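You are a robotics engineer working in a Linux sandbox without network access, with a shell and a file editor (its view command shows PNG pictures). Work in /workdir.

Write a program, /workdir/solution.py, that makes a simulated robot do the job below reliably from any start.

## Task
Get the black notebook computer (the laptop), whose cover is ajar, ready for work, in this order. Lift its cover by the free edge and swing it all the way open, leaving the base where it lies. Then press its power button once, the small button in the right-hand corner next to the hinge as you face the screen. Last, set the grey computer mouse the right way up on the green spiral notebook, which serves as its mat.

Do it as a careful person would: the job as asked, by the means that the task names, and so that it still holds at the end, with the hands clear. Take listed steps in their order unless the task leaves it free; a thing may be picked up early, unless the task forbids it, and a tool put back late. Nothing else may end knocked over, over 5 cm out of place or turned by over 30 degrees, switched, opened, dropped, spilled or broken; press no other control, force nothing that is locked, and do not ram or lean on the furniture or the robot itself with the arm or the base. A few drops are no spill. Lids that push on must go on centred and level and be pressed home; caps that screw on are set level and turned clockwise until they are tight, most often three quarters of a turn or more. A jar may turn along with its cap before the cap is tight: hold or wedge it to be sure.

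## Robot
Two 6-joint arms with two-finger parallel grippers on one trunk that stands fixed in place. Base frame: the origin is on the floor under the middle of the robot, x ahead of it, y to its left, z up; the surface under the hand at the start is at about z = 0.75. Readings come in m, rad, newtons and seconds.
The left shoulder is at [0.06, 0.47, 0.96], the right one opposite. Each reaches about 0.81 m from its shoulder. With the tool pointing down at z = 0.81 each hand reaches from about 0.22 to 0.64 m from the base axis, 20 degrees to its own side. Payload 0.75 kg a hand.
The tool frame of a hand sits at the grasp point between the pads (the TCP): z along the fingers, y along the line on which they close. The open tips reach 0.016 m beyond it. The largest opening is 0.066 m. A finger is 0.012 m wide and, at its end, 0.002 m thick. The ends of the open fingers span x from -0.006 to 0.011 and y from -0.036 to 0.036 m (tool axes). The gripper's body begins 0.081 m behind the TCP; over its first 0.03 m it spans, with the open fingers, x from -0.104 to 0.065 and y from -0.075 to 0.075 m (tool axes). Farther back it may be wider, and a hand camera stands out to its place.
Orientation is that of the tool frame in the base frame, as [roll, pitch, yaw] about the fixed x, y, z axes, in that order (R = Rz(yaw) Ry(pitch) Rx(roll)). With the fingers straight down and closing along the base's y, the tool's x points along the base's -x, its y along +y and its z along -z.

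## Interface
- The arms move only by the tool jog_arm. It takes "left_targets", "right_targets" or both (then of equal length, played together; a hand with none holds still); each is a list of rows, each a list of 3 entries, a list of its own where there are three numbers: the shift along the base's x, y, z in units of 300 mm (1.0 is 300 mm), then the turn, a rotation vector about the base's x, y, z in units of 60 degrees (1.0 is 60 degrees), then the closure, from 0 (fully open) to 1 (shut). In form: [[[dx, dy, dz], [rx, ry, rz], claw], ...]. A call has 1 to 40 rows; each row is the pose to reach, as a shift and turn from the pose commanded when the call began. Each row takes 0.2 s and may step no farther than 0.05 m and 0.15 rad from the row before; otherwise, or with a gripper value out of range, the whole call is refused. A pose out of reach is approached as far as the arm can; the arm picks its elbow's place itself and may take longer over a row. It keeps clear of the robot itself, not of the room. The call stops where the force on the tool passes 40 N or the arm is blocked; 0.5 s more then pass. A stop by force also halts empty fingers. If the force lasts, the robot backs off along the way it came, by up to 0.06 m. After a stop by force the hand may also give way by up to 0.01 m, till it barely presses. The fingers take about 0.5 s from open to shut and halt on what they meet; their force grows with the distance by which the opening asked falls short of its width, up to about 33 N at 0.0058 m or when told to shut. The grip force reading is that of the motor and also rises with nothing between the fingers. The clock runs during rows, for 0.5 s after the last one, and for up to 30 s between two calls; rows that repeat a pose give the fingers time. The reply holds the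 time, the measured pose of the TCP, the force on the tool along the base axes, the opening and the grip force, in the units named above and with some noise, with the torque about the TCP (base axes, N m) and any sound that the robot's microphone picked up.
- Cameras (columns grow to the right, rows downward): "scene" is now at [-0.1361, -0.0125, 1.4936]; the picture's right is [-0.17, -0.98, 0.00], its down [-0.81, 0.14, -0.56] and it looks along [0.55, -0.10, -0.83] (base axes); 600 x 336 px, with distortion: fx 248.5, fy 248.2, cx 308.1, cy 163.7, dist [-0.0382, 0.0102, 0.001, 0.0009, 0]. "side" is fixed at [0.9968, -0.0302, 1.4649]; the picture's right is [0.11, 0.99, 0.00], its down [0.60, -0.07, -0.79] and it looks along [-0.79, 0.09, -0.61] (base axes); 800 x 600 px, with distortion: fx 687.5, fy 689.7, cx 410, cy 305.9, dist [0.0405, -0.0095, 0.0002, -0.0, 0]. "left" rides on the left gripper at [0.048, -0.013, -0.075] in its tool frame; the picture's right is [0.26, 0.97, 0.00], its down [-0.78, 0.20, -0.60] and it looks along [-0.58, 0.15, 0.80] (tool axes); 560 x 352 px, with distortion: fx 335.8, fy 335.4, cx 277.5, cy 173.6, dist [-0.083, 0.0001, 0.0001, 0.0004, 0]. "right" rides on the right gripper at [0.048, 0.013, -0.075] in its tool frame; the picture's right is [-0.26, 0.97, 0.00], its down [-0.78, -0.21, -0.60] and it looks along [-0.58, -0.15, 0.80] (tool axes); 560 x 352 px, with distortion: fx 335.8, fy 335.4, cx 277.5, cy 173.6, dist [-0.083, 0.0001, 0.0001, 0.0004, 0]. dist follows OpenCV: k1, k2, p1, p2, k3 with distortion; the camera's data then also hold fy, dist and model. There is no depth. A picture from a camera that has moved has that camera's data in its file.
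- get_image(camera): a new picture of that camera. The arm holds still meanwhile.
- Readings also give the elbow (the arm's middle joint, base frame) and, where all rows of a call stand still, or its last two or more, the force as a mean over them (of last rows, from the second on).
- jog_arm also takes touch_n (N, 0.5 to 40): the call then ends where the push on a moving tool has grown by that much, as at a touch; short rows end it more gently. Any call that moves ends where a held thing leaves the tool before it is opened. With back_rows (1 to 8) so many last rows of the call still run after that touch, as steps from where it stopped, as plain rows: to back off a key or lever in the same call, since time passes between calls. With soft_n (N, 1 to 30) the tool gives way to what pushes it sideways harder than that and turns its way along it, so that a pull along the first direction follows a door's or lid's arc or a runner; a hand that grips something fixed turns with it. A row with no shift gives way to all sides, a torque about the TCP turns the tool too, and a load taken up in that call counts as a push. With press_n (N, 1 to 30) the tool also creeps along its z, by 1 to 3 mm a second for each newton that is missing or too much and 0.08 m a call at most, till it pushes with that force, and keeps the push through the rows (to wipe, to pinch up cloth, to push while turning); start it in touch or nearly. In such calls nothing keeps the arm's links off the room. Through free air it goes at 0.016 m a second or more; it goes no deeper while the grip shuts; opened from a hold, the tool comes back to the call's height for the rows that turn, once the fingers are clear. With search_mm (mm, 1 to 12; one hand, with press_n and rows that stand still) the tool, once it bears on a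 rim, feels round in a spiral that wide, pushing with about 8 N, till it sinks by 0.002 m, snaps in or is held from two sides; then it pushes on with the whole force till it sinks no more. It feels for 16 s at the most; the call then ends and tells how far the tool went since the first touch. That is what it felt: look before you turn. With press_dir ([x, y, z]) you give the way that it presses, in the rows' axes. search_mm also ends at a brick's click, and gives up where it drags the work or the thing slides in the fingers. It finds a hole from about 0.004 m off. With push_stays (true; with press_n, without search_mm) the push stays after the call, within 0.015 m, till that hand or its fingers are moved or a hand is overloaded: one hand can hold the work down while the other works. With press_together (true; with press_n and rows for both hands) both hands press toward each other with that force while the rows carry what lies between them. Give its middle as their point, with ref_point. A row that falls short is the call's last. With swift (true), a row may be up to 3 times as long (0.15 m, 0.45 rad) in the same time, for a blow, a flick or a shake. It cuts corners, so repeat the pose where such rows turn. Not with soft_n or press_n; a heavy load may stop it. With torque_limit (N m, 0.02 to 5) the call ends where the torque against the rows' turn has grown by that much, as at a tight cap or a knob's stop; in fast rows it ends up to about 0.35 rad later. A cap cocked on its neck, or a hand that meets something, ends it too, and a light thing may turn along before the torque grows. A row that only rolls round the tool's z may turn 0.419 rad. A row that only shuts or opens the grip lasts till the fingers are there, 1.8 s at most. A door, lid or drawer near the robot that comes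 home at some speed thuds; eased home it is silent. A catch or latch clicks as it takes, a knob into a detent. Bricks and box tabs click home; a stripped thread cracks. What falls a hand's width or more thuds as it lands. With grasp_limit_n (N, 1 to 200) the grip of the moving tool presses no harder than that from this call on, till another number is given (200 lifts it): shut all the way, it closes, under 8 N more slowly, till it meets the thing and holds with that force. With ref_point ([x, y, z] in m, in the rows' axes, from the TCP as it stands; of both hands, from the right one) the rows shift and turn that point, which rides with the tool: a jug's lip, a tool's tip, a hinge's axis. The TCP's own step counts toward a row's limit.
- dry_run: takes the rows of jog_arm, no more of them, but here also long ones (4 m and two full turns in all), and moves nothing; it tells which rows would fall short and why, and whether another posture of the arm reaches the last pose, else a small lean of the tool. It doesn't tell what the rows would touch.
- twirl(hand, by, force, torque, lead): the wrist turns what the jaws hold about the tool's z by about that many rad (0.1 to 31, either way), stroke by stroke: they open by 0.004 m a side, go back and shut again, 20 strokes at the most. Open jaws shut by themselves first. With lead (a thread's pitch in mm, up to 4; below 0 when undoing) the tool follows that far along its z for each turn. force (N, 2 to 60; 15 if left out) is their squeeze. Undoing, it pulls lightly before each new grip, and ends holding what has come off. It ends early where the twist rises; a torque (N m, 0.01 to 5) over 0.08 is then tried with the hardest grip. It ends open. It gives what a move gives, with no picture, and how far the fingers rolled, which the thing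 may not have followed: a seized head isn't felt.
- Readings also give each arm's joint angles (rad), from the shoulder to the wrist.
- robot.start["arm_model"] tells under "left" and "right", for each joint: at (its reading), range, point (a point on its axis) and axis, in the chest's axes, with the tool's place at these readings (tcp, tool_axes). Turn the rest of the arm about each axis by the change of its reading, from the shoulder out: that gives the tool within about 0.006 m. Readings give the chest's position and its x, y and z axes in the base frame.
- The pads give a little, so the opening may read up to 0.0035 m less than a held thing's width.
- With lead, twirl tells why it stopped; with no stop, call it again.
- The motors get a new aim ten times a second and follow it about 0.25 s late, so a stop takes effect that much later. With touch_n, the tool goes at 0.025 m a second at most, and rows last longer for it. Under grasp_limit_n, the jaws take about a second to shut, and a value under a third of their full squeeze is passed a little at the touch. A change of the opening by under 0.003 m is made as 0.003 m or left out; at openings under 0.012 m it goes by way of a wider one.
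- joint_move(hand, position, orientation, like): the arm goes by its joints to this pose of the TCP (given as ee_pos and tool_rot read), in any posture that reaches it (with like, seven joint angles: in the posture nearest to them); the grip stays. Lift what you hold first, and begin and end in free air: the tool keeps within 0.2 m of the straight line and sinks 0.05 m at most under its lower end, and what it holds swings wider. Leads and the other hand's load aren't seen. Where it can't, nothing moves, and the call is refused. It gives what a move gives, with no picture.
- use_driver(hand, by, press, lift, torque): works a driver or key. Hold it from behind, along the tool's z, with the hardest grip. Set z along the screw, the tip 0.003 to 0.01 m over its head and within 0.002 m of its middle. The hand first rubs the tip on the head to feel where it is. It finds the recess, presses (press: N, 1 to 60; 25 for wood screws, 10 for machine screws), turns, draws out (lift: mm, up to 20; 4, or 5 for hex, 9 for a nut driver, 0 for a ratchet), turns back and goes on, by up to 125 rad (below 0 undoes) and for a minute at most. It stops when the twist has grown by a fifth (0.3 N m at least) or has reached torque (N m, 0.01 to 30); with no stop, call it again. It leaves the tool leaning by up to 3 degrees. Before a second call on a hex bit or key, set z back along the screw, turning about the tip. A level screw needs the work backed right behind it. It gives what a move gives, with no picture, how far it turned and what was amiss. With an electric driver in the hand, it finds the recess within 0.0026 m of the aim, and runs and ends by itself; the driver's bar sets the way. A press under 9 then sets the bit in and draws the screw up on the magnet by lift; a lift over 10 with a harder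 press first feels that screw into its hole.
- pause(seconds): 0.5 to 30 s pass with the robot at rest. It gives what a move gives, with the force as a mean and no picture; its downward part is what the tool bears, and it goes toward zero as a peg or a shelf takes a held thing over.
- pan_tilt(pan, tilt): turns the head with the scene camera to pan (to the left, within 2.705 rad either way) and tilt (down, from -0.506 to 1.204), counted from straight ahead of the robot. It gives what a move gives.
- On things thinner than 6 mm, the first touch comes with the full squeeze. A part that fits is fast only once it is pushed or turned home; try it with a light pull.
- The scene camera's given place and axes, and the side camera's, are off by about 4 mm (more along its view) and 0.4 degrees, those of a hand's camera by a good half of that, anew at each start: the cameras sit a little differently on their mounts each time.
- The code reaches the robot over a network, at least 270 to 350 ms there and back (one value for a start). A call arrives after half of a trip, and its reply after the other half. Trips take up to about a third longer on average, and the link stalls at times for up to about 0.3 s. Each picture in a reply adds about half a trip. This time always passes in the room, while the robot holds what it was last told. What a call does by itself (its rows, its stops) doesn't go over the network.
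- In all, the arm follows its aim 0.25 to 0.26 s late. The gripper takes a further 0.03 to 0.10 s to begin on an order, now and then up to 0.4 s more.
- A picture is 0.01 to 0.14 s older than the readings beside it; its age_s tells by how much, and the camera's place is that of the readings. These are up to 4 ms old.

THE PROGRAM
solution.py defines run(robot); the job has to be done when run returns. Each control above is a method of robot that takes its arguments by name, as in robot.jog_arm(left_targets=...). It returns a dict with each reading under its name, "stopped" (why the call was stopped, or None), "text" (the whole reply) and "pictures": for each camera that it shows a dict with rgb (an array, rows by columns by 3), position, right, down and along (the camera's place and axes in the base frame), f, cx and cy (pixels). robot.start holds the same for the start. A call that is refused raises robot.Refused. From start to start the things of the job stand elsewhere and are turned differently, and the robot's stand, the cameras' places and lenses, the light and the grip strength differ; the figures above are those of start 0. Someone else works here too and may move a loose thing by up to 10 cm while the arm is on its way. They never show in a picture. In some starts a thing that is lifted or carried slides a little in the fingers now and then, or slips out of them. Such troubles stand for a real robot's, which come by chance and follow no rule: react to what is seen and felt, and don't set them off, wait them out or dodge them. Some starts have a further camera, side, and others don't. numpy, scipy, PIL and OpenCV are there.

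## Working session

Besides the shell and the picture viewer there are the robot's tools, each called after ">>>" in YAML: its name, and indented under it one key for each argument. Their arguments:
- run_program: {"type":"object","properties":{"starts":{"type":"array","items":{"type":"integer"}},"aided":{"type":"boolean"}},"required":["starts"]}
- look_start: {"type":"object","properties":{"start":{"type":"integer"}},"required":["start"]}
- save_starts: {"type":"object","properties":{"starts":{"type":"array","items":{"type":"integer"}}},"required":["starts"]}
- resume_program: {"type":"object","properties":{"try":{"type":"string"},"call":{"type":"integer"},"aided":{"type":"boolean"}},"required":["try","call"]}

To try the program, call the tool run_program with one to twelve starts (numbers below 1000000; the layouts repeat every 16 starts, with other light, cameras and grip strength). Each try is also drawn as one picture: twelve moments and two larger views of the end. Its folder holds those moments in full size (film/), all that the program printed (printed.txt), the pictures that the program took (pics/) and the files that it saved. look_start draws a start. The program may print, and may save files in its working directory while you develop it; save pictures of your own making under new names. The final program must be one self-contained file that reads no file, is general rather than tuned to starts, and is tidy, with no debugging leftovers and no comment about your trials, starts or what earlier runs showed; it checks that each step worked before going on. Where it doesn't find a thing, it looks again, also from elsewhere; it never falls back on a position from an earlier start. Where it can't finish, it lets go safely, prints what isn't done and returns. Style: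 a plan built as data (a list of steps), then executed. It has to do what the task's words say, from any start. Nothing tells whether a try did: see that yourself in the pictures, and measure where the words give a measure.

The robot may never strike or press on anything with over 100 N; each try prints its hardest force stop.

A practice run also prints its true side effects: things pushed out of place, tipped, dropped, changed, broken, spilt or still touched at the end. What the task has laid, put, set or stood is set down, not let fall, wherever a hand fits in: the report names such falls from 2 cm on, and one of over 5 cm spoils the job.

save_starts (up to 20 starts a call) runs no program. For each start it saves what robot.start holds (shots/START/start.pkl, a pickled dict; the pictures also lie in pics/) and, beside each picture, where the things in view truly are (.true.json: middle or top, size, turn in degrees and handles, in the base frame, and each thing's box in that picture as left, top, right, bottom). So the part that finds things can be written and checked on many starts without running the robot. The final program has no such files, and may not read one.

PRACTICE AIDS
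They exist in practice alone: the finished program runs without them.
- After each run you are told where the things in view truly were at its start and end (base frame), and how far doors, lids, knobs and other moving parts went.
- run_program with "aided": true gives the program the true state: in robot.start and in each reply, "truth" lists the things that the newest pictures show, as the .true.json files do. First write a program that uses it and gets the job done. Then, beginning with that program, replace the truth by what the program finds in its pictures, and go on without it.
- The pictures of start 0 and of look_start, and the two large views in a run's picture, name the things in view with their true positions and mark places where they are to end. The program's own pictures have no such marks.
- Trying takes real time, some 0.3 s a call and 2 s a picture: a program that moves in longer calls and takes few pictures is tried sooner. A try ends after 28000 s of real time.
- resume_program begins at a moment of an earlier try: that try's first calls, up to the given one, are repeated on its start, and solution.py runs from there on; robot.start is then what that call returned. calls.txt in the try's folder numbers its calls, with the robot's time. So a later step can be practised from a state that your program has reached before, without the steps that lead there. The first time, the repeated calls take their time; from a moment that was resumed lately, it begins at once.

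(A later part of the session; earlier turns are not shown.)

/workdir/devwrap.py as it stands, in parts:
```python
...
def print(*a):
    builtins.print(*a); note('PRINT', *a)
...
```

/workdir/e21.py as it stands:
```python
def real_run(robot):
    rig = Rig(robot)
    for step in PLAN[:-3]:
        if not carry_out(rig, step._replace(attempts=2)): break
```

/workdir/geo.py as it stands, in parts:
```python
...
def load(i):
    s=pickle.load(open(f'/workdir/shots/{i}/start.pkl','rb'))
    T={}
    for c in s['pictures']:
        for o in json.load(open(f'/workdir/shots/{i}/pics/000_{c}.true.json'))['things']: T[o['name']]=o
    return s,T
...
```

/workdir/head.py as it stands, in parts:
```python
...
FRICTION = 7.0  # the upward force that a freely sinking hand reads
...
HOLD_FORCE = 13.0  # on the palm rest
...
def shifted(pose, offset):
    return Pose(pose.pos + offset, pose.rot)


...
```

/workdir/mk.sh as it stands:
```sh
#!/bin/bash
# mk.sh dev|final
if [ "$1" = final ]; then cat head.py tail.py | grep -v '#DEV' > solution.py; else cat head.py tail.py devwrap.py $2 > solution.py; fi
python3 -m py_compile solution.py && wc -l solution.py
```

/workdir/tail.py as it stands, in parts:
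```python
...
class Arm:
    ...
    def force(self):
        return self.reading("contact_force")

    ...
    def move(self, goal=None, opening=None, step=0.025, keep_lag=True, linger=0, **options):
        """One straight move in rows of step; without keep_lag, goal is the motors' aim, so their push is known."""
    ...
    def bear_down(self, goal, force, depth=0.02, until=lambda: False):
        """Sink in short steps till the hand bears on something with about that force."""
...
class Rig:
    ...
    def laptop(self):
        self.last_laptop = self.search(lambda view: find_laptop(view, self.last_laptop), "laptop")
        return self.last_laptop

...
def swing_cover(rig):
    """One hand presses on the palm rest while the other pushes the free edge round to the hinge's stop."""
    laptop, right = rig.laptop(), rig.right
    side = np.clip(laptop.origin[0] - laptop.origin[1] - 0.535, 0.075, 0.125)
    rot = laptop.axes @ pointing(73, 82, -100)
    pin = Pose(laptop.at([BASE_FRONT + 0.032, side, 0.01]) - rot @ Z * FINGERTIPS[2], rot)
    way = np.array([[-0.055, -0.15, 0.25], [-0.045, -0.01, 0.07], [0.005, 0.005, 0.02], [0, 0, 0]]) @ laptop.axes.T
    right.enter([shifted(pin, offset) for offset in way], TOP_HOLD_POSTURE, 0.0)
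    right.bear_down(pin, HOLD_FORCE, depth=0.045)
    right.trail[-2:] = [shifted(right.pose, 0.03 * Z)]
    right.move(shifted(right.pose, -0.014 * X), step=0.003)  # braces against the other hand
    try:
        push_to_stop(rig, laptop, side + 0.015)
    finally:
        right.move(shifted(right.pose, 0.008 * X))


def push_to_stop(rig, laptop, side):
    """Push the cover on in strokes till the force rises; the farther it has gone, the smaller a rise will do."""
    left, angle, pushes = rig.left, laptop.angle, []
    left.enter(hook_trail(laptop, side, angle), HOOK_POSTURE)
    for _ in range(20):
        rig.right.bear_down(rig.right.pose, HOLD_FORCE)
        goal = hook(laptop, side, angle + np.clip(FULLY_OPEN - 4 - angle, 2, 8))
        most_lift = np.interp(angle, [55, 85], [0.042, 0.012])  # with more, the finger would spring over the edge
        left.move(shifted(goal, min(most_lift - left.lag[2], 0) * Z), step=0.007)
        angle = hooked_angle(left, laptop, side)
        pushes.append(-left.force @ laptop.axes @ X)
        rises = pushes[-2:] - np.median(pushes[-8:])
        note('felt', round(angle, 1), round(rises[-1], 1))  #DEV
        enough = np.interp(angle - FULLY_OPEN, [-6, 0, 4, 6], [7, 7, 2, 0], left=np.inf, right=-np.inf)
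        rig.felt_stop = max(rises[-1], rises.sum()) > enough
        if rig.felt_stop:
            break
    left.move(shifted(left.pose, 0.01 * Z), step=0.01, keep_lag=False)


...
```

```bash
cd /workdir && for d in runs/049_* runs/050_start1008 runs/050_start1016 runs/050_start2020; do echo $d; awk '/===== swing/{f=1} f' $d/out.txt | grep -E "r bear_down|r swing_cov|l push_to" | head -13 | cut -c1-150; done
```

```text
runs/049_start1019
92 r bear_down [295 -10 796] e [1 -0 -1] 0 lag [-2 1 2] F [2 3 5] w 0 | lid 49.0 [4 -2 0] -0.6
93 r bear_down [293 -11 789] e [-2 -2 -1] 1 lag [-0 3 3] F [-1 -2 5] w 0 | lid 49.0 [4 -2 0] -0.6
94 r bear_down [293 -10 784] e [-1 -1 0] 0 lag [1 4 3] F [-2 -7 8] w 0 | lid 49.0 [4 -2 0] -0.6
95 r bear_down [294 -8 784] e [0 2 6] 0 lag [0 3 -3] F [-8 -17 14] w 0 | lid 48.9 [4 -2 0] -0.6
96 r bear_down [295 -6 783] e [1 2 4] 1 lag [-0 1 -7] F [-8 -14 18] w 0 | lid 48.9 [4 -2 0] -0.6
97 r bear_down [296 -5 783] e [1 1 3] 0 lag [-1 -0 -10] F [-9 -16 22] w 0 | lid 48.9 [4 -2 0] -0.6
98 r swing_cov [296 -4 783] e [14 1 0] 1 lag [-15 -1 -10] F [12 6 15] w 0 | lid 48.9 [4 -2 0] -0.6
99 r bear_down [296 -4 783] e [-0 -0 4] 0 lag [-15 -1 -14] F [9 2 20] w 0 | lid 48.9 [4 -2 0] -0.6
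100 r bear_down [296 -4 783] e [0 0 2] 0 lag [-15 -1 -17] F [8 -1 25] w 0 | lid 48.9 [4 -2 0] -0.6
105 l push_to_s [380 12 965] e [-18 -5 -21] 3 lag [19 2 26] F [-22 23 -8] w 66 | lid 48.9 [6 -3 0] -1.7 R [297 -2 784] [6 -3 19]
106 l push_to_s [397 12 980] e [-2 -4 -7] 1 lag [21 6 34] F [-20 16 -9] w 66 | lid 55.3 [7 -4 0] -1.7 R [297 -2 784] [6 -3 18]
107 l push_to_s [419 14 1000] e [0 -2 0] 1 lag [20 8 34] F [-22 18 -12] w 66 | lid 64.0 [7 -4 0] -1.7 R [297 -2 784] [6 -2 18]
108 l push_to_s [442 13 1013] e [-1 -2 1] 0 lag [22 11 33] F [-22 17 -8] w 66 | lid 72.3 [7 -4 0] -1.7 R [297 -2 784] [6 -2 17]
runs/049_start125
90 r bear_down [234 -60 795] e [1 -1 -1] 0 lag [-0 1 1] F [2 2 6] w 0 | lid 49.2 [0 0 0] -0.0
91 r bear_down [232 -60 789] e [-1 -1 -0] 0 lag [0 2 2] F [0 -1 5] w 0 | lid 49.2 [0 0 0] -0.0
92 r bear_down [232 -60 783] e [-1 -0 -0] 0 lag [1 2 2] F [-1 -2 6] w 0 | lid 49.2 [0 0 0] -0.0
93 r bear_down [232 -60 782] e [-1 0 5] 0 lag [2 2 -3] F [-5 -11 18] w 0 | lid 49.2 [0 0 0] -0.0
94 r bear_down [232 -58 782] e [0 2 3] 0 lag [2 1 -6] F [-5 -11 21] w 0 | lid 49.2 [1 1 0] -0.6
95 r swing_cov [233 -57 782] e [14 1 -0] 2 lag [-12 0 -6] F [9 -0 18] w 0 | lid 49.2 [1 1 0] -0.6
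96 r bear_down [232 -57 782] e [-0 1 3] 0 lag [-12 -0 -9] F [7 -4 20] w 0 | lid 49.2 [0 2 0] -0.6
97 r bear_down [232 -56 782] e [-0 1 2] 0 lag [-12 -1 -12] F [6 -5 22] w 0 | lid 49.2 [0 2 0] -0.6
102 l push_to_s [324 -39 970] e [-15 -6 -18] 2 lag [18 1 28] F [-19 28 -10] w 66 | lid 50.4 [2 0 0] -1.1 R [233 -55 782] [6 -7 20]
103 l push_to_s [342 -39 983] e [-3 -6 -8] 1 lag [21 6 37] F [-15 16 -15] w 66 | lid 56.2 [3 -1 0] -1.7 R [233 -55 782] [6 -6 18]
104 l push_to_s [362 -38 1002] e [-2 -4 -1] 1 lag [23 10 38] F [-16 15 -15] w 66 | lid 63.5 [3 0 0] -1.7 R [233 -55 782] [6 -5 18]
105 l push_to_s [383 -38 1014] e [-4 -4 7] 1 lag [27 14 30] F [-19 14 -10] w 66 | lid 70.4 [3 0 0] -1.7 R [233 -54 782] [7 -6 18]
106 l push_to_s [409 -37 1025] e [-0 -3 10] 2 lag [28 17 19] F [-21 14 -4] w 66 | lid 78.4 [3 0 0] -1.7 R [234 -54 782] [6 -4 17]
runs/049_start2020
94 r bear_down [355 -7 795] e [-1 0 -2] 1 lag [2 1 4] F [3 4 6] w 0 | lid 46.5 [12 -9 0] -2.9
95 r bear_down [353 -10 786] e [-2 -3 -3] 1 lag [3 4 7] F [-9 -10 4] w 0 | lid 46.5 [12 -9 0] -2.9
96 r bear_down [355 -7 783] e [0 -1 2] 0 lag [3 4 4] F [-9 -12 10] w 0 | lid 46.5 [12 -9 0] -2.9
97 r bear_down [358 -4 783] e [3 3 6] 1 lag [0 2 -2] F [-6 -7 11] w 0 | lid 46.5 [12 -9 0] -2.9
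98 r bear_down [360 -3 783] e [1 2 5] 1 lag [-1 0 -7] F [-2 -5 16] w 0 | lid 46.5 [12 -9 0] -2.9
99 r bear_down [360 -2 782] e [0 1 4] 0 lag [-1 -0 -11] F [-6 -10 19] w 0 | lid 46.5 [12 -9 0] -2.9
100 r bear_down [360 -1 782] e [1 1 2] 0 lag [-2 -2 -13] F [-6 -12 27] w 0 | lid 46.5 [12 -9 0] -3.4
101 r swing_cov [360 -1 782] e [14 0 0] 2 lag [-16 -2 -13] F [15 10 13] w 0 | lid 46.4 [13 -9 0] -3.4
102 r bear_down [360 -1 782] e [-0 0 5] 0 lag [-16 -2 -18] F [11 6 20] w 0 | lid 46.4 [13 -9 0] -3.4
103 r bear_down [360 -1 782] e [-0 0 2] 0 lag [-16 -2 -21] F [8 2 25] w 0 | lid 46.4 [13 -9 0] -3.4
108 l push_to_s [436 9 960] e [-16 -7 -21] 3 lag [19 2 31] F [-26 25 -8] w 66 | lid 47.2 [15 -11 0] -4.0 R [363 -1 782] [9 -1 20]
109 l push_to_s [453 8 975] e [-2 -7 -8] 1 lag [22 9 39] F [-23 17 -15] w 66 | lid 53.5 [15 -11 0] -4.0 R [363 -1 782] [8 -1 20]
110 l push_to_s [474 10 996] e [-1 -4 1] 1 lag [22 13 38] F [-24 18 -14] w 66 | lid 61.6 [15 -11 0] -4.0 R [363 -0 782] [8 0 19]
runs/050_start1008
82 r bear_down [290 40 797] e [1 0 0] 0 lag [-0 0 2] F [0 2 6] w 0 | lid 48.0 [4 -2 0] -0.6
83 r bear_down [290 38 791] e [0 -2 -1] 0 lag [-0 2 3] F [2 4 6] w 0 | lid 48.0 [4 -2 0] -0.6
84 r bear_down [289 38 783] e [-0 -2 -1] 0 lag [-0 4 4] F [-2 -6 7] w 0 | lid 48.0 [4 -2 0] -0.6
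85 r bear_down [290 40 783] e [1 0 6] 0 lag [-1 4 -2] F [-6 -17 12] w 0 | lid 48.0 [4 -2 0] -0.6
86 r bear_down [291 42 783] e [1 2 5] 0 lag [-1 2 -7] F [-6 -14 17] w 0 | lid 48.0 [4 -2 0] -0.6
87 r bear_down [291 42 783] e [0 1 3] 0 lag [-2 1 -10] F [-8 -22 20] w 0 | lid 48.0 [4 -2 0] -0.6
88 r swing_cov [291 44 783] e [14 2 0] 1 lag [-16 -0 -10] F [13 9 15] w 0 | lid 47.9 [4 -2 0] -0.6
93 r bear_down [291 44 783] e [-0 0 4] 0 lag [-16 -1 -14] F [10 4 21] w 0 | lid 47.9 [4 -2 0] -0.6
94 l push_to_s [378 64 964] e [-13 -3 -21] 3 lag [17 0 27] F [-23 22 -8] w 66 | lid 48.6 [8 -5 0] -1.7 R [294 45 783] [11 4 16]
95 r bear_down [294 45 783] e [0 0 4] 0 lag [-18 -2 -18] F [9 -1 18] w 0 | lid 48.7 [8 -6 0] -2.3
96 r bear_down [294 46 783] e [0 1 3] 0 lag [-18 -3 -21] F [9 -1 20] w 0 | lid 48.7 [9 -6 0] -2.3
97 l push_to_s [395 64 976] e [-2 -2 -12] 2 lag [16 3 38] F [-20 14 -14] w 66 | lid 53.8 [9 -6 0] -2.3 R [294 47 783] [8 -0 19]
98 r bear_down [294 47 783] e [0 0 2] 0 lag [-19 -3 -23] F [9 -0 19] w 0 | lid 54.1 [9 -6 0] -2.3
runs/050_start1016
86 r bear_down [285 -7 797] e [1 -0 -1] 0 lag [1 0 3] F [3 5 4] w 0 | lid 50.2 [1 0 0] -0.0
87 r bear_down [284 -10 789] e [-0 -3 -2] 1 lag [1 3 5] F [-1 -3 5] w 0 | lid 50.2 [1 0 0] -0.0
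88 r bear_down [284 -8 785] e [-0 -1 2] 0 lag [1 4 3] F [-1 -5 6] w 0 | lid 50.1 [1 0 0] -0.0
89 r bear_down [285 -6 785] e [1 1 6] 0 lag [0 3 -3] F [-7 -18 15] w 0 | lid 50.1 [1 0 0] -0.0
90 r bear_down [285 -6 784] e [0 1 4] 0 lag [0 2 -7] F [-7 -17 20] w 0 | lid 50.1 [1 0 0] -0.0
91 r swing_cov [285 -4 784] e [14 2 -0] 2 lag [-13 1 -7] F [11 7 14] w 0 | lid 50.1 [1 1 0] -0.6
96 r bear_down [285 -4 784] e [-0 0 5] 0 lag [-13 0 -12] F [7 -3 19] w 0 | lid 50.0 [1 1 0] -0.6
97 r bear_down [284 -3 784] e [-0 1 2] 0 lag [-13 -0 -14] F [7 -1 22] w 0 | lid 50.0 [1 1 0] -0.6
98 l push_to_s [379 15 975] e [-12 -5 -14] 2 lag [14 -0 22] F [-21 25 -6] w 66 | lid 53.2 [2 1 0] -0.6 R [286 -2 784] [8 -0 18]
99 r bear_down [286 -1 784] e [0 0 3] 0 lag [-15 -2 -17] F [5 -4 21] w 0 | lid 53.3 [3 1 0] -1.1
100 l push_to_s [398 16 988] e [-3 -4 -7] 1 lag [16 4 29] F [-19 17 -10] w 66 | lid 59.4 [3 1 0] -1.1 R [286 -1 784] [4 -4 19]
101 r bear_down [286 -0 784] e [0 0 2] 0 lag [-15 -3 -19] F [4 -7 21] w 0 | lid 59.6 [3 1 0] -1.1
102 l push_to_s [419 17 1005] e [-2 -3 -2] 1 lag [17 7 30] F [-18 15 -9] w 66 | lid 66.8 [3 1 0] -1.1 R [286 0 784] [4 -6 22]
runs/050_start2020
121 r bear_down [392 -48 797] e [-1 -0 -1] 0 lag [3 -1 3] F [2 3 5] w 0 | lid 44.9 [29 -75 0] -10.9 the right wrist leant on something, up to 11 N sto
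122 r bear_down [392 -49 790] e [-1 -1 -1] 0 lag [4 0 4] F [-7 -6 4] w 0 | lid 44.9 [30 -75 0] -10.9 the right wrist leant on something, up to 5 N sto
123 r bear_down [394 -49 783] e [0 -1 -1] 0 lag [4 2 5] F [-2 -1 4] w 0 | lid 44.9 [30 -75 0] -10.9 the right wrist leant on something, up to 4 N stop
124 r bear_down [395 -48 781] e [1 -1 5] 0 lag [3 2 1] F [-8 -9 11] w 0 | lid 44.9 [30 -75 0] -10.9 stops so far: 1, the hardest at 74 N
125 r bear_down [396 -47 781] e [1 1 6] 0 lag [2 2 -5] F [-10 -11 14] w 0 | lid 44.9 [30 -75 0] -10.9 stops so far: 1, the hardest at 74 N
126 r bear_down [397 -46 781] e [1 1 4] 0 lag [1 0 -9] F [-10 -13 20] w 0 | lid 44.8 [30 -75 0] -10.9 stops so far: 1, the hardest at 74 N
127 r swing_cov [397 -46 781] e [14 0 0] 2 lag [-13 -0 -9] F [15 8 12] w 0 | lid 44.8 [30 -75 0] -10.9 stops so far: 1, the hardest at 74 N
132 r bear_down [397 -46 781] e [0 0 5] 0 lag [-13 -0 -15] F [8 1 18] w 0 | lid 44.8 [30 -75 0] -10.9 stops so far: 1, the hardest at 74 N
133 r bear_down [397 -46 781] e [0 0 3] 0 lag [-13 -0 -17] F [7 1 24] w 0 | lid 44.8 [30 -75 0] -10.9 stops so far: 1, the hardest at 74 N
134 l push_to_s [472 -43 950] e [-15 -5 -27] 3 lag [18 1 38] F [9 -12 2] w 66 | lid 44.8 [32 -78 0] -11.5 R [400 -47 781] [-1 -3 3] stops so far: 2, t
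135 r swing_cov [405 -45 785] e [-3 2 4] 0 lag [3 -2 -4] F [-13 -13 3] w 0 | lid 44.8 [32 -78 0] -11.5 stops so far: 2, the hardest at 74 N
155 r bear_down [401 -44 801] e [2 4 4] 1 lag [-0 -4 -3] F [5 7 6] w 0 | lid 44.7 [32 -78 0] -11.5 the right wrist leant on something, up to 12 N stop
156 r bear_down [398 -48 789] e [-3 -4 -6] 1 lag [3 0 3] F [-0 2 6] w 0 | lid 44.7 [32 -78 0] -11.5 the right wrist leant on something, up to 8 N stop
```

```bash
cd /workdir && ls runs/050_start2020; sed -n 55,85p runs/050_start2020/out.txt | cut -c1-220; grep -il "someone\|moved" runs/*/printed.txt runs/*/out.txt | head -20
```

```text
calls.txt
film
film.png
log.pkl
out.txt
pics
printed.txt
solution.py
57 l lift_cove [371 -104 901] e [-3 6 -36] 0 lag [3 -6 36] F [-2 4 -5] w 66 | lid 28.7 [2 -1 0] -0.0 R [360 -295 783] [-10 -1 24]
58 l lift_cove [356 -106 897] e [-0 4 -36] 0 lag [0 -4 36] F [8 -21 -8] w 14 | lid 31.3 [2 0 0] -0.0 R [360 -295 783] [-10 -2 24]
   #58 felt 31.9
59 l lift_cove [377 -104 912] e [-3 6 -34] 0 lag [3 -6 34] F [-2 5 -5] w 66 | lid 31.3 [2 0 0] -0.0 R [360 -295 783] [-10 -1 24]
60 l lift_cove [365 -106 906] e [1 4 -39] 0 lag [-1 -4 39] F [8 -23 -9] w 14 | lid 34.4 [2 -1 0] -0.0 R [360 -294 783] [-10 -1 24]
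   #60 felt 34.8
61 l lift_cove [383 -106 924] e [-3 4 -33] 0 lag [3 -4 33] F [-3 8 -5] w 66 | lid 34.3 [2 -1 0] -0.0 R [360 -294 783] [-10 -3 24]
62 l lift_cove [380 -108 922] e [8 2 -32] 0 lag [-8 -2 32] F [1 -6 -1] w 40 | lid 35.0 [11 -57 0] -5.2 R [362 -295 783] [2 -1 2] stops so far: 1, the hardest at 74 N stopped in row 2 (right hand): the force on the tool p
63 l lift_cove [378 -107 919] e [-2 1 -13] 1 lag [2 -1 13] F [-4 8 -5] w 66 | lid 35.0 [11 -57 0] -5.2 R [362 -295 783] [3 -1 1] stops so far: 1, the hardest at 74 N
   #63 PRINT Trying to lift the cover by its free edge: stopped in row 2 (right hand): the force on the tool passed its limit at 74 N (the readings are from after the stop); the commanded pose is now the measured one.
64 l reach [369 -112 924] e [4 -2 6] 1 lag [-2 1 7] F [5 -16 -2] w 66 | lid 35.0 [11 -57 0] -5.2 R [362 -295 783] [2 1 1] stops so far: 1, the hardest at 74 N
65 l reach [324 -110 919] e [-1 1 -7] 1 lag [-1 0 14] F [5 -21 -6] w 66 | lid 35.0 [11 -57 0] -5.2 R [362 -295 783] [3 -2 -0] stops so far: 1, the hardest at 74 N
66 l reach [324 -108 941] e [-2 2 -6] 1 lag [0 -2 19] F [0 4 -9] w 66 | lid 34.9 [11 -57 0] -5.2 R [362 -295 783] [2 -1 0] stops so far: 1, the hardest at 74 N
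67 l reach [325 -114 995] e [-0 -4 -1] 0 lag [0 2 20] F [-0 2 -8] w 66 | lid 34.9 [11 -57 0] -5.2 R [362 -295 783] [2 -0 0] stops so far: 1, the hardest at 74 N
68 l withdraw [302 469 1076] e [2 -1 -4] 2 lag [-4 -0 4] F [12 -0 5] w 66 | lid 34.9 [11 -57 0] -5.2 R [362 -295 783] [3 0 0] stops so far: 1, the hardest at 74 N
69 r reach [362 -297 792] e [-4 -1 -8] 1 lag [4 1 8] F [-2 0 -9] w 16 | lid 34.9 [11 -57 0] -5.2 stops so far: 1, the hardest at 74 N
70 r reach [366 -352 800] e [-0 4 1] 1 lag [5 -4 7] F [-5 1 -8] w 16 | lid 34.9 [11 -57 0] -5.2 stops so far: 1, the hardest at 74 N
71 r reach [369 -389 894] e [2 -3 1] 0 lag [2 -2 7] F [-2 2 -8] w 16 | lid 34.9 [11 -57 0] -5.2 stops so far: 1, the hardest at 74 N
72 r withdraw [303 -472 1073] e [3 -2 -7] 3 lag [-1 -0 10] F [1 -2 -8] w 16 | lid 34.9 [11 -57 0] -5.2 stops so far: 1, the hardest at 74 N
73 r withdraw [303 -473 1073] e [0 -0 0] 0 lag [-1 0 10] F [0 -1 -0] w 66 | lid 34.9 [11 -57 0] -5.2 stops so far: 1, the hardest at 74 N
   #74 laptop [557.9 -185.2 -5.1 35] 0.286 ERR [3.9 1.8 0 0.1]
   #74 ===== lift the cover by its free edge 1
   #75 laptop [557.9 -185.2 -5.1 35] 0.311 ERR [3.9 1.8 0 0.1]
76 r enter [355 -427 892] e [0 -2 -1] 2 lag [1 0 1] F [2 -2 6] w 66 | lid 34.9 [11 -57 0] -5.2 stops so far: 1, the hardest at 74 N
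77 r enter [355 -427 891] e [-0 0 -1] 1 lag [1 0 2] F [-3 2 4] w 16 | lid 34.9 [11 -57 0] -5.2 stops so far: 1, the hardest at 74 N
78 r enter [357 -395 800] e [-0 -0 1] 0 lag [1 2 -0] F [-2 -1 5] w 16 | lid 34.9 [11 -57 0] -5.2 stops so far: 1, the hardest at 74 N
79 r enter [362 -333 797] e [-1 2 -4] 0 lag [2 0 4] F [7 -2 -1] w 16 | lid 34.9 [11 -57 0] -5.2 stops so far: 1, the hardest at 74 N
80 r bear_down [356 -333 794] e [2 1 3] 0 lag [1 -1 1] F [5 0 3] w 16 | lid 34.9 [11 -57 0] -5.2 stops so far: 1, the hardest at 74 N
81 r bear_down [355 -335 788] e [0 -0 1] 0 lag [0 -1 0] F [3 1 4] w 16 | lid 34.9 [11 -57 0] -5.2 stops so far: 1, the hardest at 74 N
82 r bear_down [353 -335 783] e [-2 -0 1] 0 lag [2 -1 -1] F [-8 2 11] w 16 | lid 34.9 [11 -57 0] -5.2 stops so far: 1, the hardest at 74 N
83 r bear_down [355 -334 783] e [1 0 5] 1 lag [1 -1 -6] F [-12 -3 24] w 14 | lid 34.9 [11 -57 0] -5.2 stops so far: 1, the hardest at 74 N
runs/004_start5/printed.txt
runs/021_start14/printed.txt
runs/035_start1001/printed.txt
runs/035_start125/printed.txt
runs/035_start166/printed.txt
runs/035_start9/printed.txt
runs/021_start14/out.txt
runs/035_start1001/out.txt
runs/035_start125/out.txt
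runs/035_start166/out.txt
runs/035_start9/out.txt
```

```bash
cd /workdir && python3 -c "
import pickle
L=pickle.load(open('runs/050_start2020/log.pkl','rb'))
for k in (60,61,62):
    print(k,L[k][0] if not isinstance(L[k][0],dict) else list(L[k][0]))
    r=L[k][1]
    print(r['text'][:1500])
    for o in r.get('truth',[]): print({a:b for a,b in o.items() if a in ('name','middle','top','turn','pivot','angle','at')})
"; sed -n 58,68p runs/050_start2020/calls.txt | cut -c1-200
```

```text
60 jog_arm
t: 104.8
left_ee_pos: [0.3628, -0.1091, 0.9025]
left_tool_rot: [2.152, 0.215, 1.166]
left_contact_force: [8.0, -22.7, -8.6]
left_wrist_torque: [-0.2, 0.17, -0.32]
left_grip_width: 0.0143
left_grip_force: 0.9
left_joint angles: [1.26, 0.744, 0.0, 1.279, -1.216, 0.632, 0.26]
left_elbow: [0.1361, 0.235, 1.141]
right_ee_pos: [0.3593, -0.2946, 0.7838]
right_tool_rot: [2.403, 0.926, -2.178]
right_contact_force: [-9.7, -1.4, 23.9]
right_wrist_torque: [0.25, 0.06, -0.05]
right_grip_width: 0.014
right_grip_force: 0.0
right_joint angles: [0.005, 0.691, 0.0, 2.093, 1.185, 1.222, -2.304]
right_elbow: [0.297, -0.4689, 1.153]
left joints allow a turn about the tool's z of: [3.316, -2.793]
chest position: [-0.0003, -0.0, 0.9602]
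chest axes: [[1.0, 0.0, 0.0003], [0.0, 1.0, -0.0001], [-0.0003, 0.0001, 1.0]]
head pan, tilt: [-0.002, 0.951]
{'name': 'laptop lid', 'pivot': [0.545, -0.131, 0.772]}
{'name': 'computer mouse'}
{'name': 'notebook'}
{'name': 'laptop'}
{'name': 'plastic wrapper'}
61 jog_arm
t: 106.4
left_ee_pos: [0.3818, -0.1087, 0.9204]
left_tool_rot: [2.145, 0.215, 1.164]
left_contact_force: [-2.8, 7.8, -5.4]
left_wrist_torque: [0.21, -0.13, 0.37]
left_grip_width: 0.0658
left_grip_force: 0.2
left_joint angles: [1.225, 0.735, 0.0, 1.232, -1.155, 0.623, 0.162]
left_elbow: [0.143, 0.2389, 1.1421]
right_ee_pos: [0.3593, -0.2946, 0.7838]
right_tool_rot: [2.403, 0.926, -2.178]
right_contact_force: [-10.2, -2.6, 23.8]
right_wrist_torque: [0.3, 0.05, -0.03]
right_grip_width: 0.014
right_grip_force: 0.2
right_joint angles: [0.005, 0.691, 0.0, 2.093, 1.185, 1.222, -2.304]
right_elbow: [0.297, -0.4689, 1.153]
left joints allow a turn about the tool's z of: [3.142, -2.793]
chest position: [-0.0003, -0.0, 0.9602]
chest axes: [[1.0, 0.0, 0.0003], [0.0, 1.0, -0.0001], [-0.0003, 0.0001, 1.0]]
head pan, tilt: [-0.002, 0.951]
{'name': 'laptop lid', 'pivot': [0.545, -0.131, 0.772]}
{'name': 'computer mouse'}
{'name': 'notebook'}
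{'name': 'laptop'}
{'name': 'plastic wrapper'}
62 jog_arm
t: 107.5
left_ee_pos: [0.378, -0.1108, 0.9187]
left_tool_rot: [2.149, 0.218, 1.161]
left_contact_force: [0.8, -6.4, -0.6]
left_wrist_torque: [0.16, -0.11, 0.22]
left_grip_width: 0.0403
left_grip_force: 0.1
left_joint angles: [1.232, 0.738, 0.0, 1.232, -1.155, 0.623, 0.168]
left_elbow: [0.142, 0.2382, 1.1421]
right_ee_pos: [0.3607, -0.2954, 0.7842]
right_tool_rot: [2.403, 0.93, -2.182]
right_contact_force: [2.5, -0.7, 1.8]
right_wrist_torque: [-0.29, -0.12, -0.03]
right_grip_width: 0.0153
right_grip_force: 0.1
right_joint angles: [0.002, 0.691, 0.0, 2.091, 1.187, 1.223, -2.304]
right_elbow: [0.297, -0.4701, 1.153]
left joints allow a turn about the tool's z of: [3.142, -2.793]
chest position: [-0.0002, -0.0, 0.9602]
chest axes: [[1.0, 0.0, 0.0001], [0.0, 1.0, -0.0001], [-0.0001, 0.0001, 1.0]]
head pan, tilt: [-0.002, 0.951]
stops so far: 1, the hardest at 74 N
stopped in row 2 (right hand): the force on the tool passed its limit at 74 N (the readings are from after the stop); the commanded pose is now the measured one
{'name': 'laptop lid', 'pivot': [0.554, -0.187, 0.772]}
{'name': 'computer mouse'}
{'name': 'notebook'}
{'name': 'laptop'}
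{'name': 'plastic wrapper'}
58 101.6 s jog_arm
59 103.2 s jog_arm
60 104.8 s jog_arm
61 106.4 s jog_arm
62 107.5 s jog_arm
63 109.1 s jog_arm
64 110.1 s jog_arm
65 111.3 s jog_arm
66 112.5 s jog_arm
67 113.9 s jog_arm
68 116.4 s joint_move
```

```bash
cd /workdir && python3 - <<'E'
s=open('tail.py').read()
s=s.replace("""    right.bear_down(pin, HOLD_FORCE, depth=0.045)
""","""    right.bear_down(pin, 10, depth=0.045)
""")
s=s.replace("""    right.move(shifted(right.pose, -0.014 * X), step=0.003)  # braces against the other hand
""","""    right.move(shifted(right.pose, [-0.014, 0, -0.009]), step=0.003)  # braces against the other hand
""")
s=s.replace("""    left, angle, pushes = rig.left, laptop.angle, []
""","""    left, right, angle, pushes = rig.left, rig.right, laptop.angle, []
""")
s=s.replace("""        rig.right.bear_down(rig.right.pose, HOLD_FORCE)
""","""        if right.force[2] < FRICTION + HOLD_FORCE:
            right.move(shifted(right.pose, -0.003 * Z))
""")
open('tail.py','w').write(s)
E
./mk.sh dev e21.py
```

```text
1084 solution.py
```

>>> run_program:
  starts: [1019,1008,2004,125,115,1013]
  aided: true

```text
start 1019: the program ran to its end; ended at 290 s after 167 calls; force stops 0; side effects: none; picture: runs/051_start1019/film.png
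truly, at the start (base frame, m): laptop lid middle [0.382, -0.08, 0.813], turned to 20.0 degrees (shut 0.0, open 105.0); computer mouse middle [0.295, 0.2, 0.769], turned 0.0 degrees; notebook middle [0.471, 0.2, 0.756], turned 90.0 degrees; laptop middle [0.375, -0.08, 0.76], turned 90.0 degrees
truly, at the end (base frame, m): laptop lid middle [0.537, -0.09, 0.887], turned to 105.0 degrees (shut 0.0, open 105.0); laptop power button middle [0.48, -0.247, 0.766], slid to -0.0 (shut 0.0, open 0.002); computer mouse middle [0.295, 0.2, 0.769], turned 0.0 degrees; notebook middle [0.471, 0.2, 0.756], turned 90.0 degrees; Left key middle [0.527, 0.467, 0.772], slid to -0.0 (shut 0.0, open 0.004); Down key middle [0.526, 0.448, 0.772], slid to -0.0 (shut 0.0, open 0.004); right Ctrl key middle [0.527, 0.493, 0.772], slid to -0.0 (shut 0.0, open 0.004); Right key middle [0.526, 0.43, 0.772], slid to -0.0 (shut 0.0, open 0.004); number pad 0 key middle [0.525, 0.397, 0.772], slid to -0.0 (shut 0.0, open 0.004); Up key middle [0.545, 0.448, 0.772], slid to -0.0 (shut 0.0, open 0.004); number pad dot key middle [0.524, 0.369, 0.772], slid to -0.0 (shut 0.0, open 0.004); right Shift key middle [0.546, 0.506, 0.772], slid to -0.0 (shut 0.0, open 0.004); number pad 1 key middle [0.544, 0.406, 0.772], slid to -0.0 (shut 0.0, open 0.004); number pad 2 key middle [0.543, 0.387, 0.772], slid to -0.0 (shut 0.0, open 0.004); number pad Enter key middle [0.533, 0.35, 0.772], slid to -0.0 (shut 0.0, open 0.004); number pad 3 key middle [0.543, 0.369, 0.772], slid to -0.0 (shut 0.0, open 0.004)
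truly, parts that move: laptop lid turns from 0 (shut) to 105 (open) degrees: 20 at the start, 19.8 to 105 on the way, 105 at the end; Left key slides from 0 (shut) to 4 (open) mm: -0 at the start, -0 to -0 on the way, -0 at the end; Down key slides from 0 (shut) to 4 (open) mm: -0 at the start, -0 to -0 on the way, -0 at the end; right Ctrl key slides from 0 (shut) to 4 (open) mm: -0 at the start, -0 to -0 on the way, -0 at the end; Right key slides from 0 (shut) to 4 (open) mm: -0 at the start, -0 to -0 on the way, -0 at the end; Menu key slides from 0 (shut) to 4 (open) mm: -0 at the start, -0 to -0 on the way, -0 at the end; number pad 0 key slides from 0 (shut) to 4 (open) mm: -0 at the start, -0 to -0 on the way, -0 at the end; Fn key slides from 0 (shut) to 4 (open) mm: -0 at the start, -0 to -0 on the way, -0 at the end
Trying to lift the cover by its free edge: stopped in row 4 (left hand): the held thing left the tool; the commanded pose is now the measured one.

start 1008: the program ran to its end; ended at 214 s after 132 calls; force stops 0; side effects: none; picture: runs/051_start1008/film.png
truly, at the start (base frame, m): laptop lid middle [0.382, -0.03, 0.813], turned to 20.0 degrees (shut 0.0, open 105.0); computer mouse middle [0.28, 0.32, 0.769], turned 12.0 degrees; notebook middle [0.445, 0.27, 0.756], turned -90.0 degrees; laptop middle [0.375, -0.03, 0.76], turned 90.0 degrees
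truly, at the end (base frame, m): laptop lid middle [0.532, -0.037, 0.887], turned to 105.0 degrees (shut 0.0, open 105.0); laptop power button middle [0.476, -0.194, 0.766], slid to -0.0 (shut 0.0, open 0.002); computer mouse middle [0.28, 0.32, 0.769], turned 12.0 degrees; notebook middle [0.445, 0.27, 0.756], turned -90.0 degrees; Right key middle [0.526, 0.48, 0.772], slid to -0.0 (shut 0.0, open 0.004); number pad 0 key middle [0.525, 0.447, 0.772], slid to -0.0 (shut 0.0, open 0.004); Down key middle [0.526, 0.498, 0.772], slid to -0.0 (shut 0.0, open 0.004); number pad dot key middle [0.524, 0.419, 0.772], slid to -0.0 (shut 0.0, open 0.004); right Ctrl key middle [0.528, 0.543, 0.772], slid to -0.0 (shut 0.0, open 0.004); number pad 1 key middle [0.544, 0.456, 0.772], slid to -0.0 (shut 0.0, open 0.004); number pad Enter key middle [0.533, 0.4, 0.772], slid to -0.0 (shut 0.0, open 0.004); number pad 2 key middle [0.543, 0.437, 0.772], slid to -0.0 (shut 0.0, open 0.004); number pad 3 key middle [0.543, 0.418, 0.772], slid to -0.0 (shut 0.0, open 0.004); right Shift key middle [0.547, 0.556, 0.772], slid to -0.0 (shut 0.0, open 0.004); number pad 4 key middle [0.563, 0.455, 0.772], slid to -0.0 (shut 0.0, open 0.004); number pad 5 key middle [0.562, 0.437, 0.772], slid to -0.0 (shut 0.0, open 0.004)
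truly, parts that move: laptop lid turns from 0 (shut) to 105 (open) degrees: 20 at the start, 19.8 to 105 on the way, 105 at the end; Right key slides from 0 (shut) to 4 (open) mm: -0 at the start, -0 to -0 on the way, -0 at the end; number pad 0 key slides from 0 (shut) to 4 (open) mm: -0 at the start, -0 to -0 on the way, -0 at the end; Down key slides from 0 (shut) to 4 (open) mm: -0 at the start, -0 to -0 on the way, -0 at the end; number pad dot key slides from 0 (shut) to 4 (open) mm: -0 at the start, -0 to -0 on the way, -0 at the end; number pad 1 key slides from 0 (shut) to 4 (open) mm: -0 at the start, -0 to -0 on the way, -0 at the end; number pad Enter key slides from 0 (shut) to 4 (open) mm: -0 at the start, -0 to -0 on the way, -0 at the end; number pad 2 key slides from 0 (shut) to 4 (open) mm: -0 at the start, -0 to -0 on the way, -0 at the end

start 2004: the program ran to its end; ended at 217 s after 130 calls; force stops 0; side effects: none; picture: runs/051_start2004/film.png
truly, at the start (base frame, m): laptop lid middle [0.432, -0.13, 0.813], turned to 20.0 degrees (shut 0.0, open 105.0); computer mouse middle [0.332, 0.226, 0.769], turned 171.0 degrees; notebook middle [0.495, 0.17, 0.756], turned -90.0 degrees; laptop middle [0.425, -0.13, 0.76], turned 90.0 degrees
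truly, at the end (base frame, m): laptop lid middle [0.582, -0.136, 0.887], turned to 105.0 degrees (shut 0.0, open 105.0); computer mouse middle [0.332, 0.226, 0.769], turned 171.0 degrees; notebook middle [0.495, 0.17, 0.756], turned -90.0 degrees; Menu key middle [0.578, 0.466, 0.772], slid to -0.0 (shut 0.0, open 0.004); right Ctrl key middle [0.577, 0.443, 0.772], slid to -0.0 (shut 0.0, open 0.004); Fn key middle [0.579, 0.489, 0.772], slid to -0.0 (shut 0.0, open 0.004); Left key middle [0.577, 0.417, 0.772], slid to -0.0 (shut 0.0, open 0.004); right Alt key middle [0.579, 0.513, 0.772], slid to -0.0 (shut 0.0, open 0.004); Down key middle [0.576, 0.398, 0.772], slid to -0.0 (shut 0.0, open 0.004); Right key middle [0.576, 0.38, 0.772], slid to -0.0 (shut 0.0, open 0.004); right Shift key middle [0.597, 0.456, 0.772], slid to -0.0 (shut 0.0, open 0.004); slash key middle [0.597, 0.491, 0.772], slid to -0.0 (shut 0.0, open 0.004); number pad 0 key middle [0.575, 0.347, 0.772], slid to -0.0 (shut 0.0, open 0.004); Space key middle [0.581, 0.583, 0.772], slid to -0.0 (shut 0.0, open 0.004); Up key middle [0.595, 0.398, 0.772], slid to -0.0 (shut 0.0, open 0.004); number pad dot key middle [0.574, 0.319, 0.772], slid to -0.0 (shut 0.0, open 0.004)
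truly, parts that move: laptop lid turns from 0 (shut) to 105 (open) degrees: 20 at the start, 19.8 to 105 on the way, 105 at the end; Menu key slides from 0 (shut) to 4 (open) mm: -0 at the start, -0 to -0 on the way, -0 at the end; right Ctrl key slides from 0 (shut) to 4 (open) mm: -0 at the start, -0 to -0 on the way, -0 at the end; Fn key slides from 0 (shut) to 4 (open) mm: -0 at the start, -0 to -0 on the way, -0 at the end; Left key slides from 0 (shut) to 4 (open) mm: -0 at the start, -0 to -0 on the way, -0 at the end; right Alt key slides from 0 (shut) to 4 (open) mm: -0 at the start, -0 to -0 on the way, -0 at the end; Down key slides from 0 (shut) to 4 (open) mm: -0 at the start, -0 to -0 on the way, -0 at the end; Right key slides from 0 (shut) to 4 (open) mm: -0 at the start, -0 to -0 on the way, -0 at the end

start 125: the program ran to its end; ended at 225 s after 128 calls; force stops 0; side effects: none; picture: runs/051_start125/film.png
truly, at the start (base frame, m): laptop lid middle [0.332, -0.13, 0.813], turned to 20.0 degrees (shut 0.0, open 105.0); computer mouse middle [0.245, 0.15, 0.769], turned 0.0 degrees; notebook middle [0.41, 0.169, 0.756], turned 98.0 degrees; laptop middle [0.325, -0.13, 0.76], turned 90.0 degrees
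truly, at the end (base frame, m): laptop lid middle [0.475, -0.128, 0.887], turned to 105.0 degrees (shut 0.0, open 105.0); laptop power button middle [0.426, -0.288, 0.766], slid to -0.0 (shut 0.0, open 0.002); computer mouse middle [0.245, 0.15, 0.769], turned 0.0 degrees; notebook middle [0.41, 0.169, 0.756], turned 98.0 degrees; Menu key middle [0.478, 0.466, 0.772], slid to -0.0 (shut 0.0, open 0.004); right Ctrl key middle [0.477, 0.443, 0.772], slid to -0.0 (shut 0.0, open 0.004); Fn key middle [0.479, 0.49, 0.772], slid to -0.0 (shut 0.0, open 0.004); Left key middle [0.477, 0.417, 0.772], slid to -0.0 (shut 0.0, open 0.004); right Alt key middle [0.479, 0.513, 0.772], slid to -0.0 (shut 0.0, open 0.004); Down key middle [0.476, 0.398, 0.772], slid to -0.0 (shut 0.0, open 0.004); Right key middle [0.476, 0.38, 0.772], slid to -0.0 (shut 0.0, open 0.004); right Shift key middle [0.496, 0.456, 0.772], slid to -0.0 (shut 0.0, open 0.004); slash key middle [0.497, 0.491, 0.772], slid to -0.0 (shut 0.0, open 0.004); dot key middle [0.498, 0.51, 0.772], slid to -0.0 (shut 0.0, open 0.004); Up key middle [0.495, 0.398, 0.772], slid to -0.0 (shut 0.0, open 0.004); comma key middle [0.498, 0.529, 0.772], slid to -0.0 (shut 0.0, open 0.004)
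truly, parts that move: laptop lid turns from 0 (shut) to 105 (open) degrees: 20 at the start, 19.8 to 105 on the way, 105 at the end; Menu key slides from 0 (shut) to 4 (open) mm: -0 at the start, -0 to -0 on the way, -0 at the end; right Ctrl key slides from 0 (shut) to 4 (open) mm: -0 at the start, -0 to -0 on the way, -0 at the end; Fn key slides from 0 (shut) to 4 (open) mm: -0 at the start, -0 to -0 on the way, -0 at the end; Left key slides from 0 (shut) to 4 (open) mm: -0 at the start, -0 to -0 on the way, -0 at the end; right Alt key slides from 0 (shut) to 4 (open) mm: -0 at the start, -0 to -0 on the way, -0 at the end; Down key slides from 0 (shut) to 4 (open) mm: -0 at the start, -0 to -0 on the way, -0 at the end; Right key slides from 0 (shut) to 4 (open) mm: -0 at the start, -0 to -0 on the way, -0 at the end

start 115: the program ran to its end; ended at 223 s after 129 calls; force stops 0; side effects: none; picture: runs/051_start115/film.png
truly, at the start (base frame, m): laptop lid middle [0.382, -0.13, 0.813], turned to 20.0 degrees (shut 0.0, open 105.0); computer mouse middle [0.275, 0.165, 0.769], turned 0.0 degrees; notebook middle [0.445, 0.17, 0.756], turned -90.0 degrees; laptop middle [0.375, -0.13, 0.76], turned 90.0 degrees
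truly, at the end (base frame, m): laptop lid middle [0.532, -0.136, 0.887], turned to 105.0 degrees (shut 0.0, open 105.0); computer mouse middle [0.275, 0.165, 0.769], turned 0.0 degrees; notebook middle [0.445, 0.17, 0.756], turned -90.0 degrees; right Alt key middle [0.529, 0.513, 0.772], slid to -0.0 (shut 0.0, open 0.004); right Shift key middle [0.546, 0.456, 0.772], slid to -0.0 (shut 0.0, open 0.004); number pad 0 key middle [0.525, 0.347, 0.772], slid to -0.0 (shut 0.0, open 0.004); Space key middle [0.531, 0.583, 0.772], slid to -0.0 (shut 0.0, open 0.004); Enter key middle [0.565, 0.451, 0.772], slid to -0.0 (shut 0.0, open 0.004); number pad Enter key middle [0.533, 0.3, 0.772], slid to -0.0 (shut 0.0, open 0.004); keyboard middle [0.578, 0.5, 0.757], turned -92.0 degrees; backspace key middle [0.602, 0.448, 0.772], slid to -0.0 (shut 0.0, open 0.004); number pad plus key middle [0.57, 0.299, 0.772], slid to -0.0 (shut 0.0, open 0.004); bottle cap middle [0.59, -0.79, 0.966], turned -90.0 degrees; Shift key middle [0.553, 0.69, 0.772], slid to -0.0 (shut 0.0, open 0.004)
truly, parts that move: laptop lid turns from 0 (shut) to 105 (open) degrees: 20 at the start, 19.8 to 105 on the way, 105 at the end; Menu key slides from 0 (shut) to 4 (open) mm: -0 at the start, -0 to -0 on the way, -0 at the end; right Ctrl key slides from 0 (shut) to 4 (open) mm: -0 at the start, -0 to -0 on the way, -0 at the end; right Alt key slides from 0 (shut) to 4 (open) mm: -0 at the start, -0 to -0 on the way, -0 at the end; right Shift key slides from 0 (shut) to 4 (open) mm: -0 at the start, -0 to -0 on the way, -0 at the end; number pad 0 key slides from 0 (shut) to 4 (open) mm: -0 at the start, -0 to -0 on the way, -0 at the end; Space key slides from 0 (shut) to 4 (open) mm: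 -0 at the start, -0 to -0 on the way, -0 at the end; Enter key slides from 0 (shut) to 4 (open) mm: -0 at the start, -0 to -0 on the way, -0 at the end

start 1013: the program ran to its end; ended at 222 s after 129 calls; force stops 0; side effects: none; picture: runs/051_start1013/film.png
truly, at the start (base frame, m): laptop lid middle [0.382, -0.08, 0.813], turned to 20.0 degrees (shut 0.0, open 105.0); computer mouse middle [0.289, 0.209, 0.769], turned -176.0 degrees; notebook middle [0.445, 0.22, 0.756], turned -90.0 degrees; laptop middle [0.375, -0.08, 0.76], turned 90.0 degrees
truly, at the end (base frame, m): laptop lid middle [0.531, -0.085, 0.887], turned to 105.0 degrees (shut 0.0, open 105.0); laptop power button middle [0.478, -0.243, 0.766], slid to -0.0 (shut 0.0, open 0.002); computer mouse middle [0.289, 0.209, 0.769], turned -176.0 degrees; notebook middle [0.445, 0.22, 0.756], turned -90.0 degrees; right Ctrl key middle [0.527, 0.493, 0.772], slid to -0.0 (shut 0.0, open 0.004); Menu key middle [0.528, 0.516, 0.772], slid to -0.0 (shut 0.0, open 0.004); number pad 0 key middle [0.525, 0.397, 0.772], slid to -0.0 (shut 0.0, open 0.004); Fn key middle [0.529, 0.539, 0.772], slid to -0.0 (shut 0.0, open 0.004); right Alt key middle [0.529, 0.563, 0.772], slid to -0.0 (shut 0.0, open 0.004); number pad dot key middle [0.524, 0.369, 0.772], slid to -0.0 (shut 0.0, open 0.004); right Shift key middle [0.547, 0.506, 0.772], slid to -0.0 (shut 0.0, open 0.004); number pad Enter key middle [0.533, 0.35, 0.772], slid to -0.0 (shut 0.0, open 0.004); Enter key middle [0.565, 0.501, 0.772], slid to -0.0 (shut 0.0, open 0.004); Space key middle [0.531, 0.633, 0.772], slid to -0.0 (shut 0.0, open 0.004); Del key middle [0.583, 0.466, 0.772], slid to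 -0.0 (shut 0.0, open 0.004); End key middle [0.582, 0.447, 0.772], slid to -0.0 (shut 0.0, open 0.004)
truly, parts that move: laptop lid turns from 0 (shut) to 105 (open) degrees: 20 at the start, 19.8 to 105 on the way, 105 at the end; Left key slides from 0 (shut) to 4 (open) mm: -0 at the start, -0 to -0 on the way, -0 at the end; Down key slides from 0 (shut) to 4 (open) mm: -0 at the start, -0 to -0 on the way, -0 at the end; right Ctrl key slides from 0 (shut) to 4 (open) mm: -0 at the start, -0 to -0 on the way, -0 at the end; Right key slides from 0 (shut) to 4 (open) mm: -0 at the start, -0 to -0 on the way, -0 at the end; Menu key slides from 0 (shut) to 4 (open) mm: -0 at the start, -0 to -0 on the way, -0 at the end; number pad 0 key slides from 0 (shut) to 4 (open) mm: -0 at the start, -0 to -0 on the way, -0 at the end; Fn key slides from 0 (shut) to 4 (open) mm: -0 at the start, -0 to -0 on the way, -0 at the end
```

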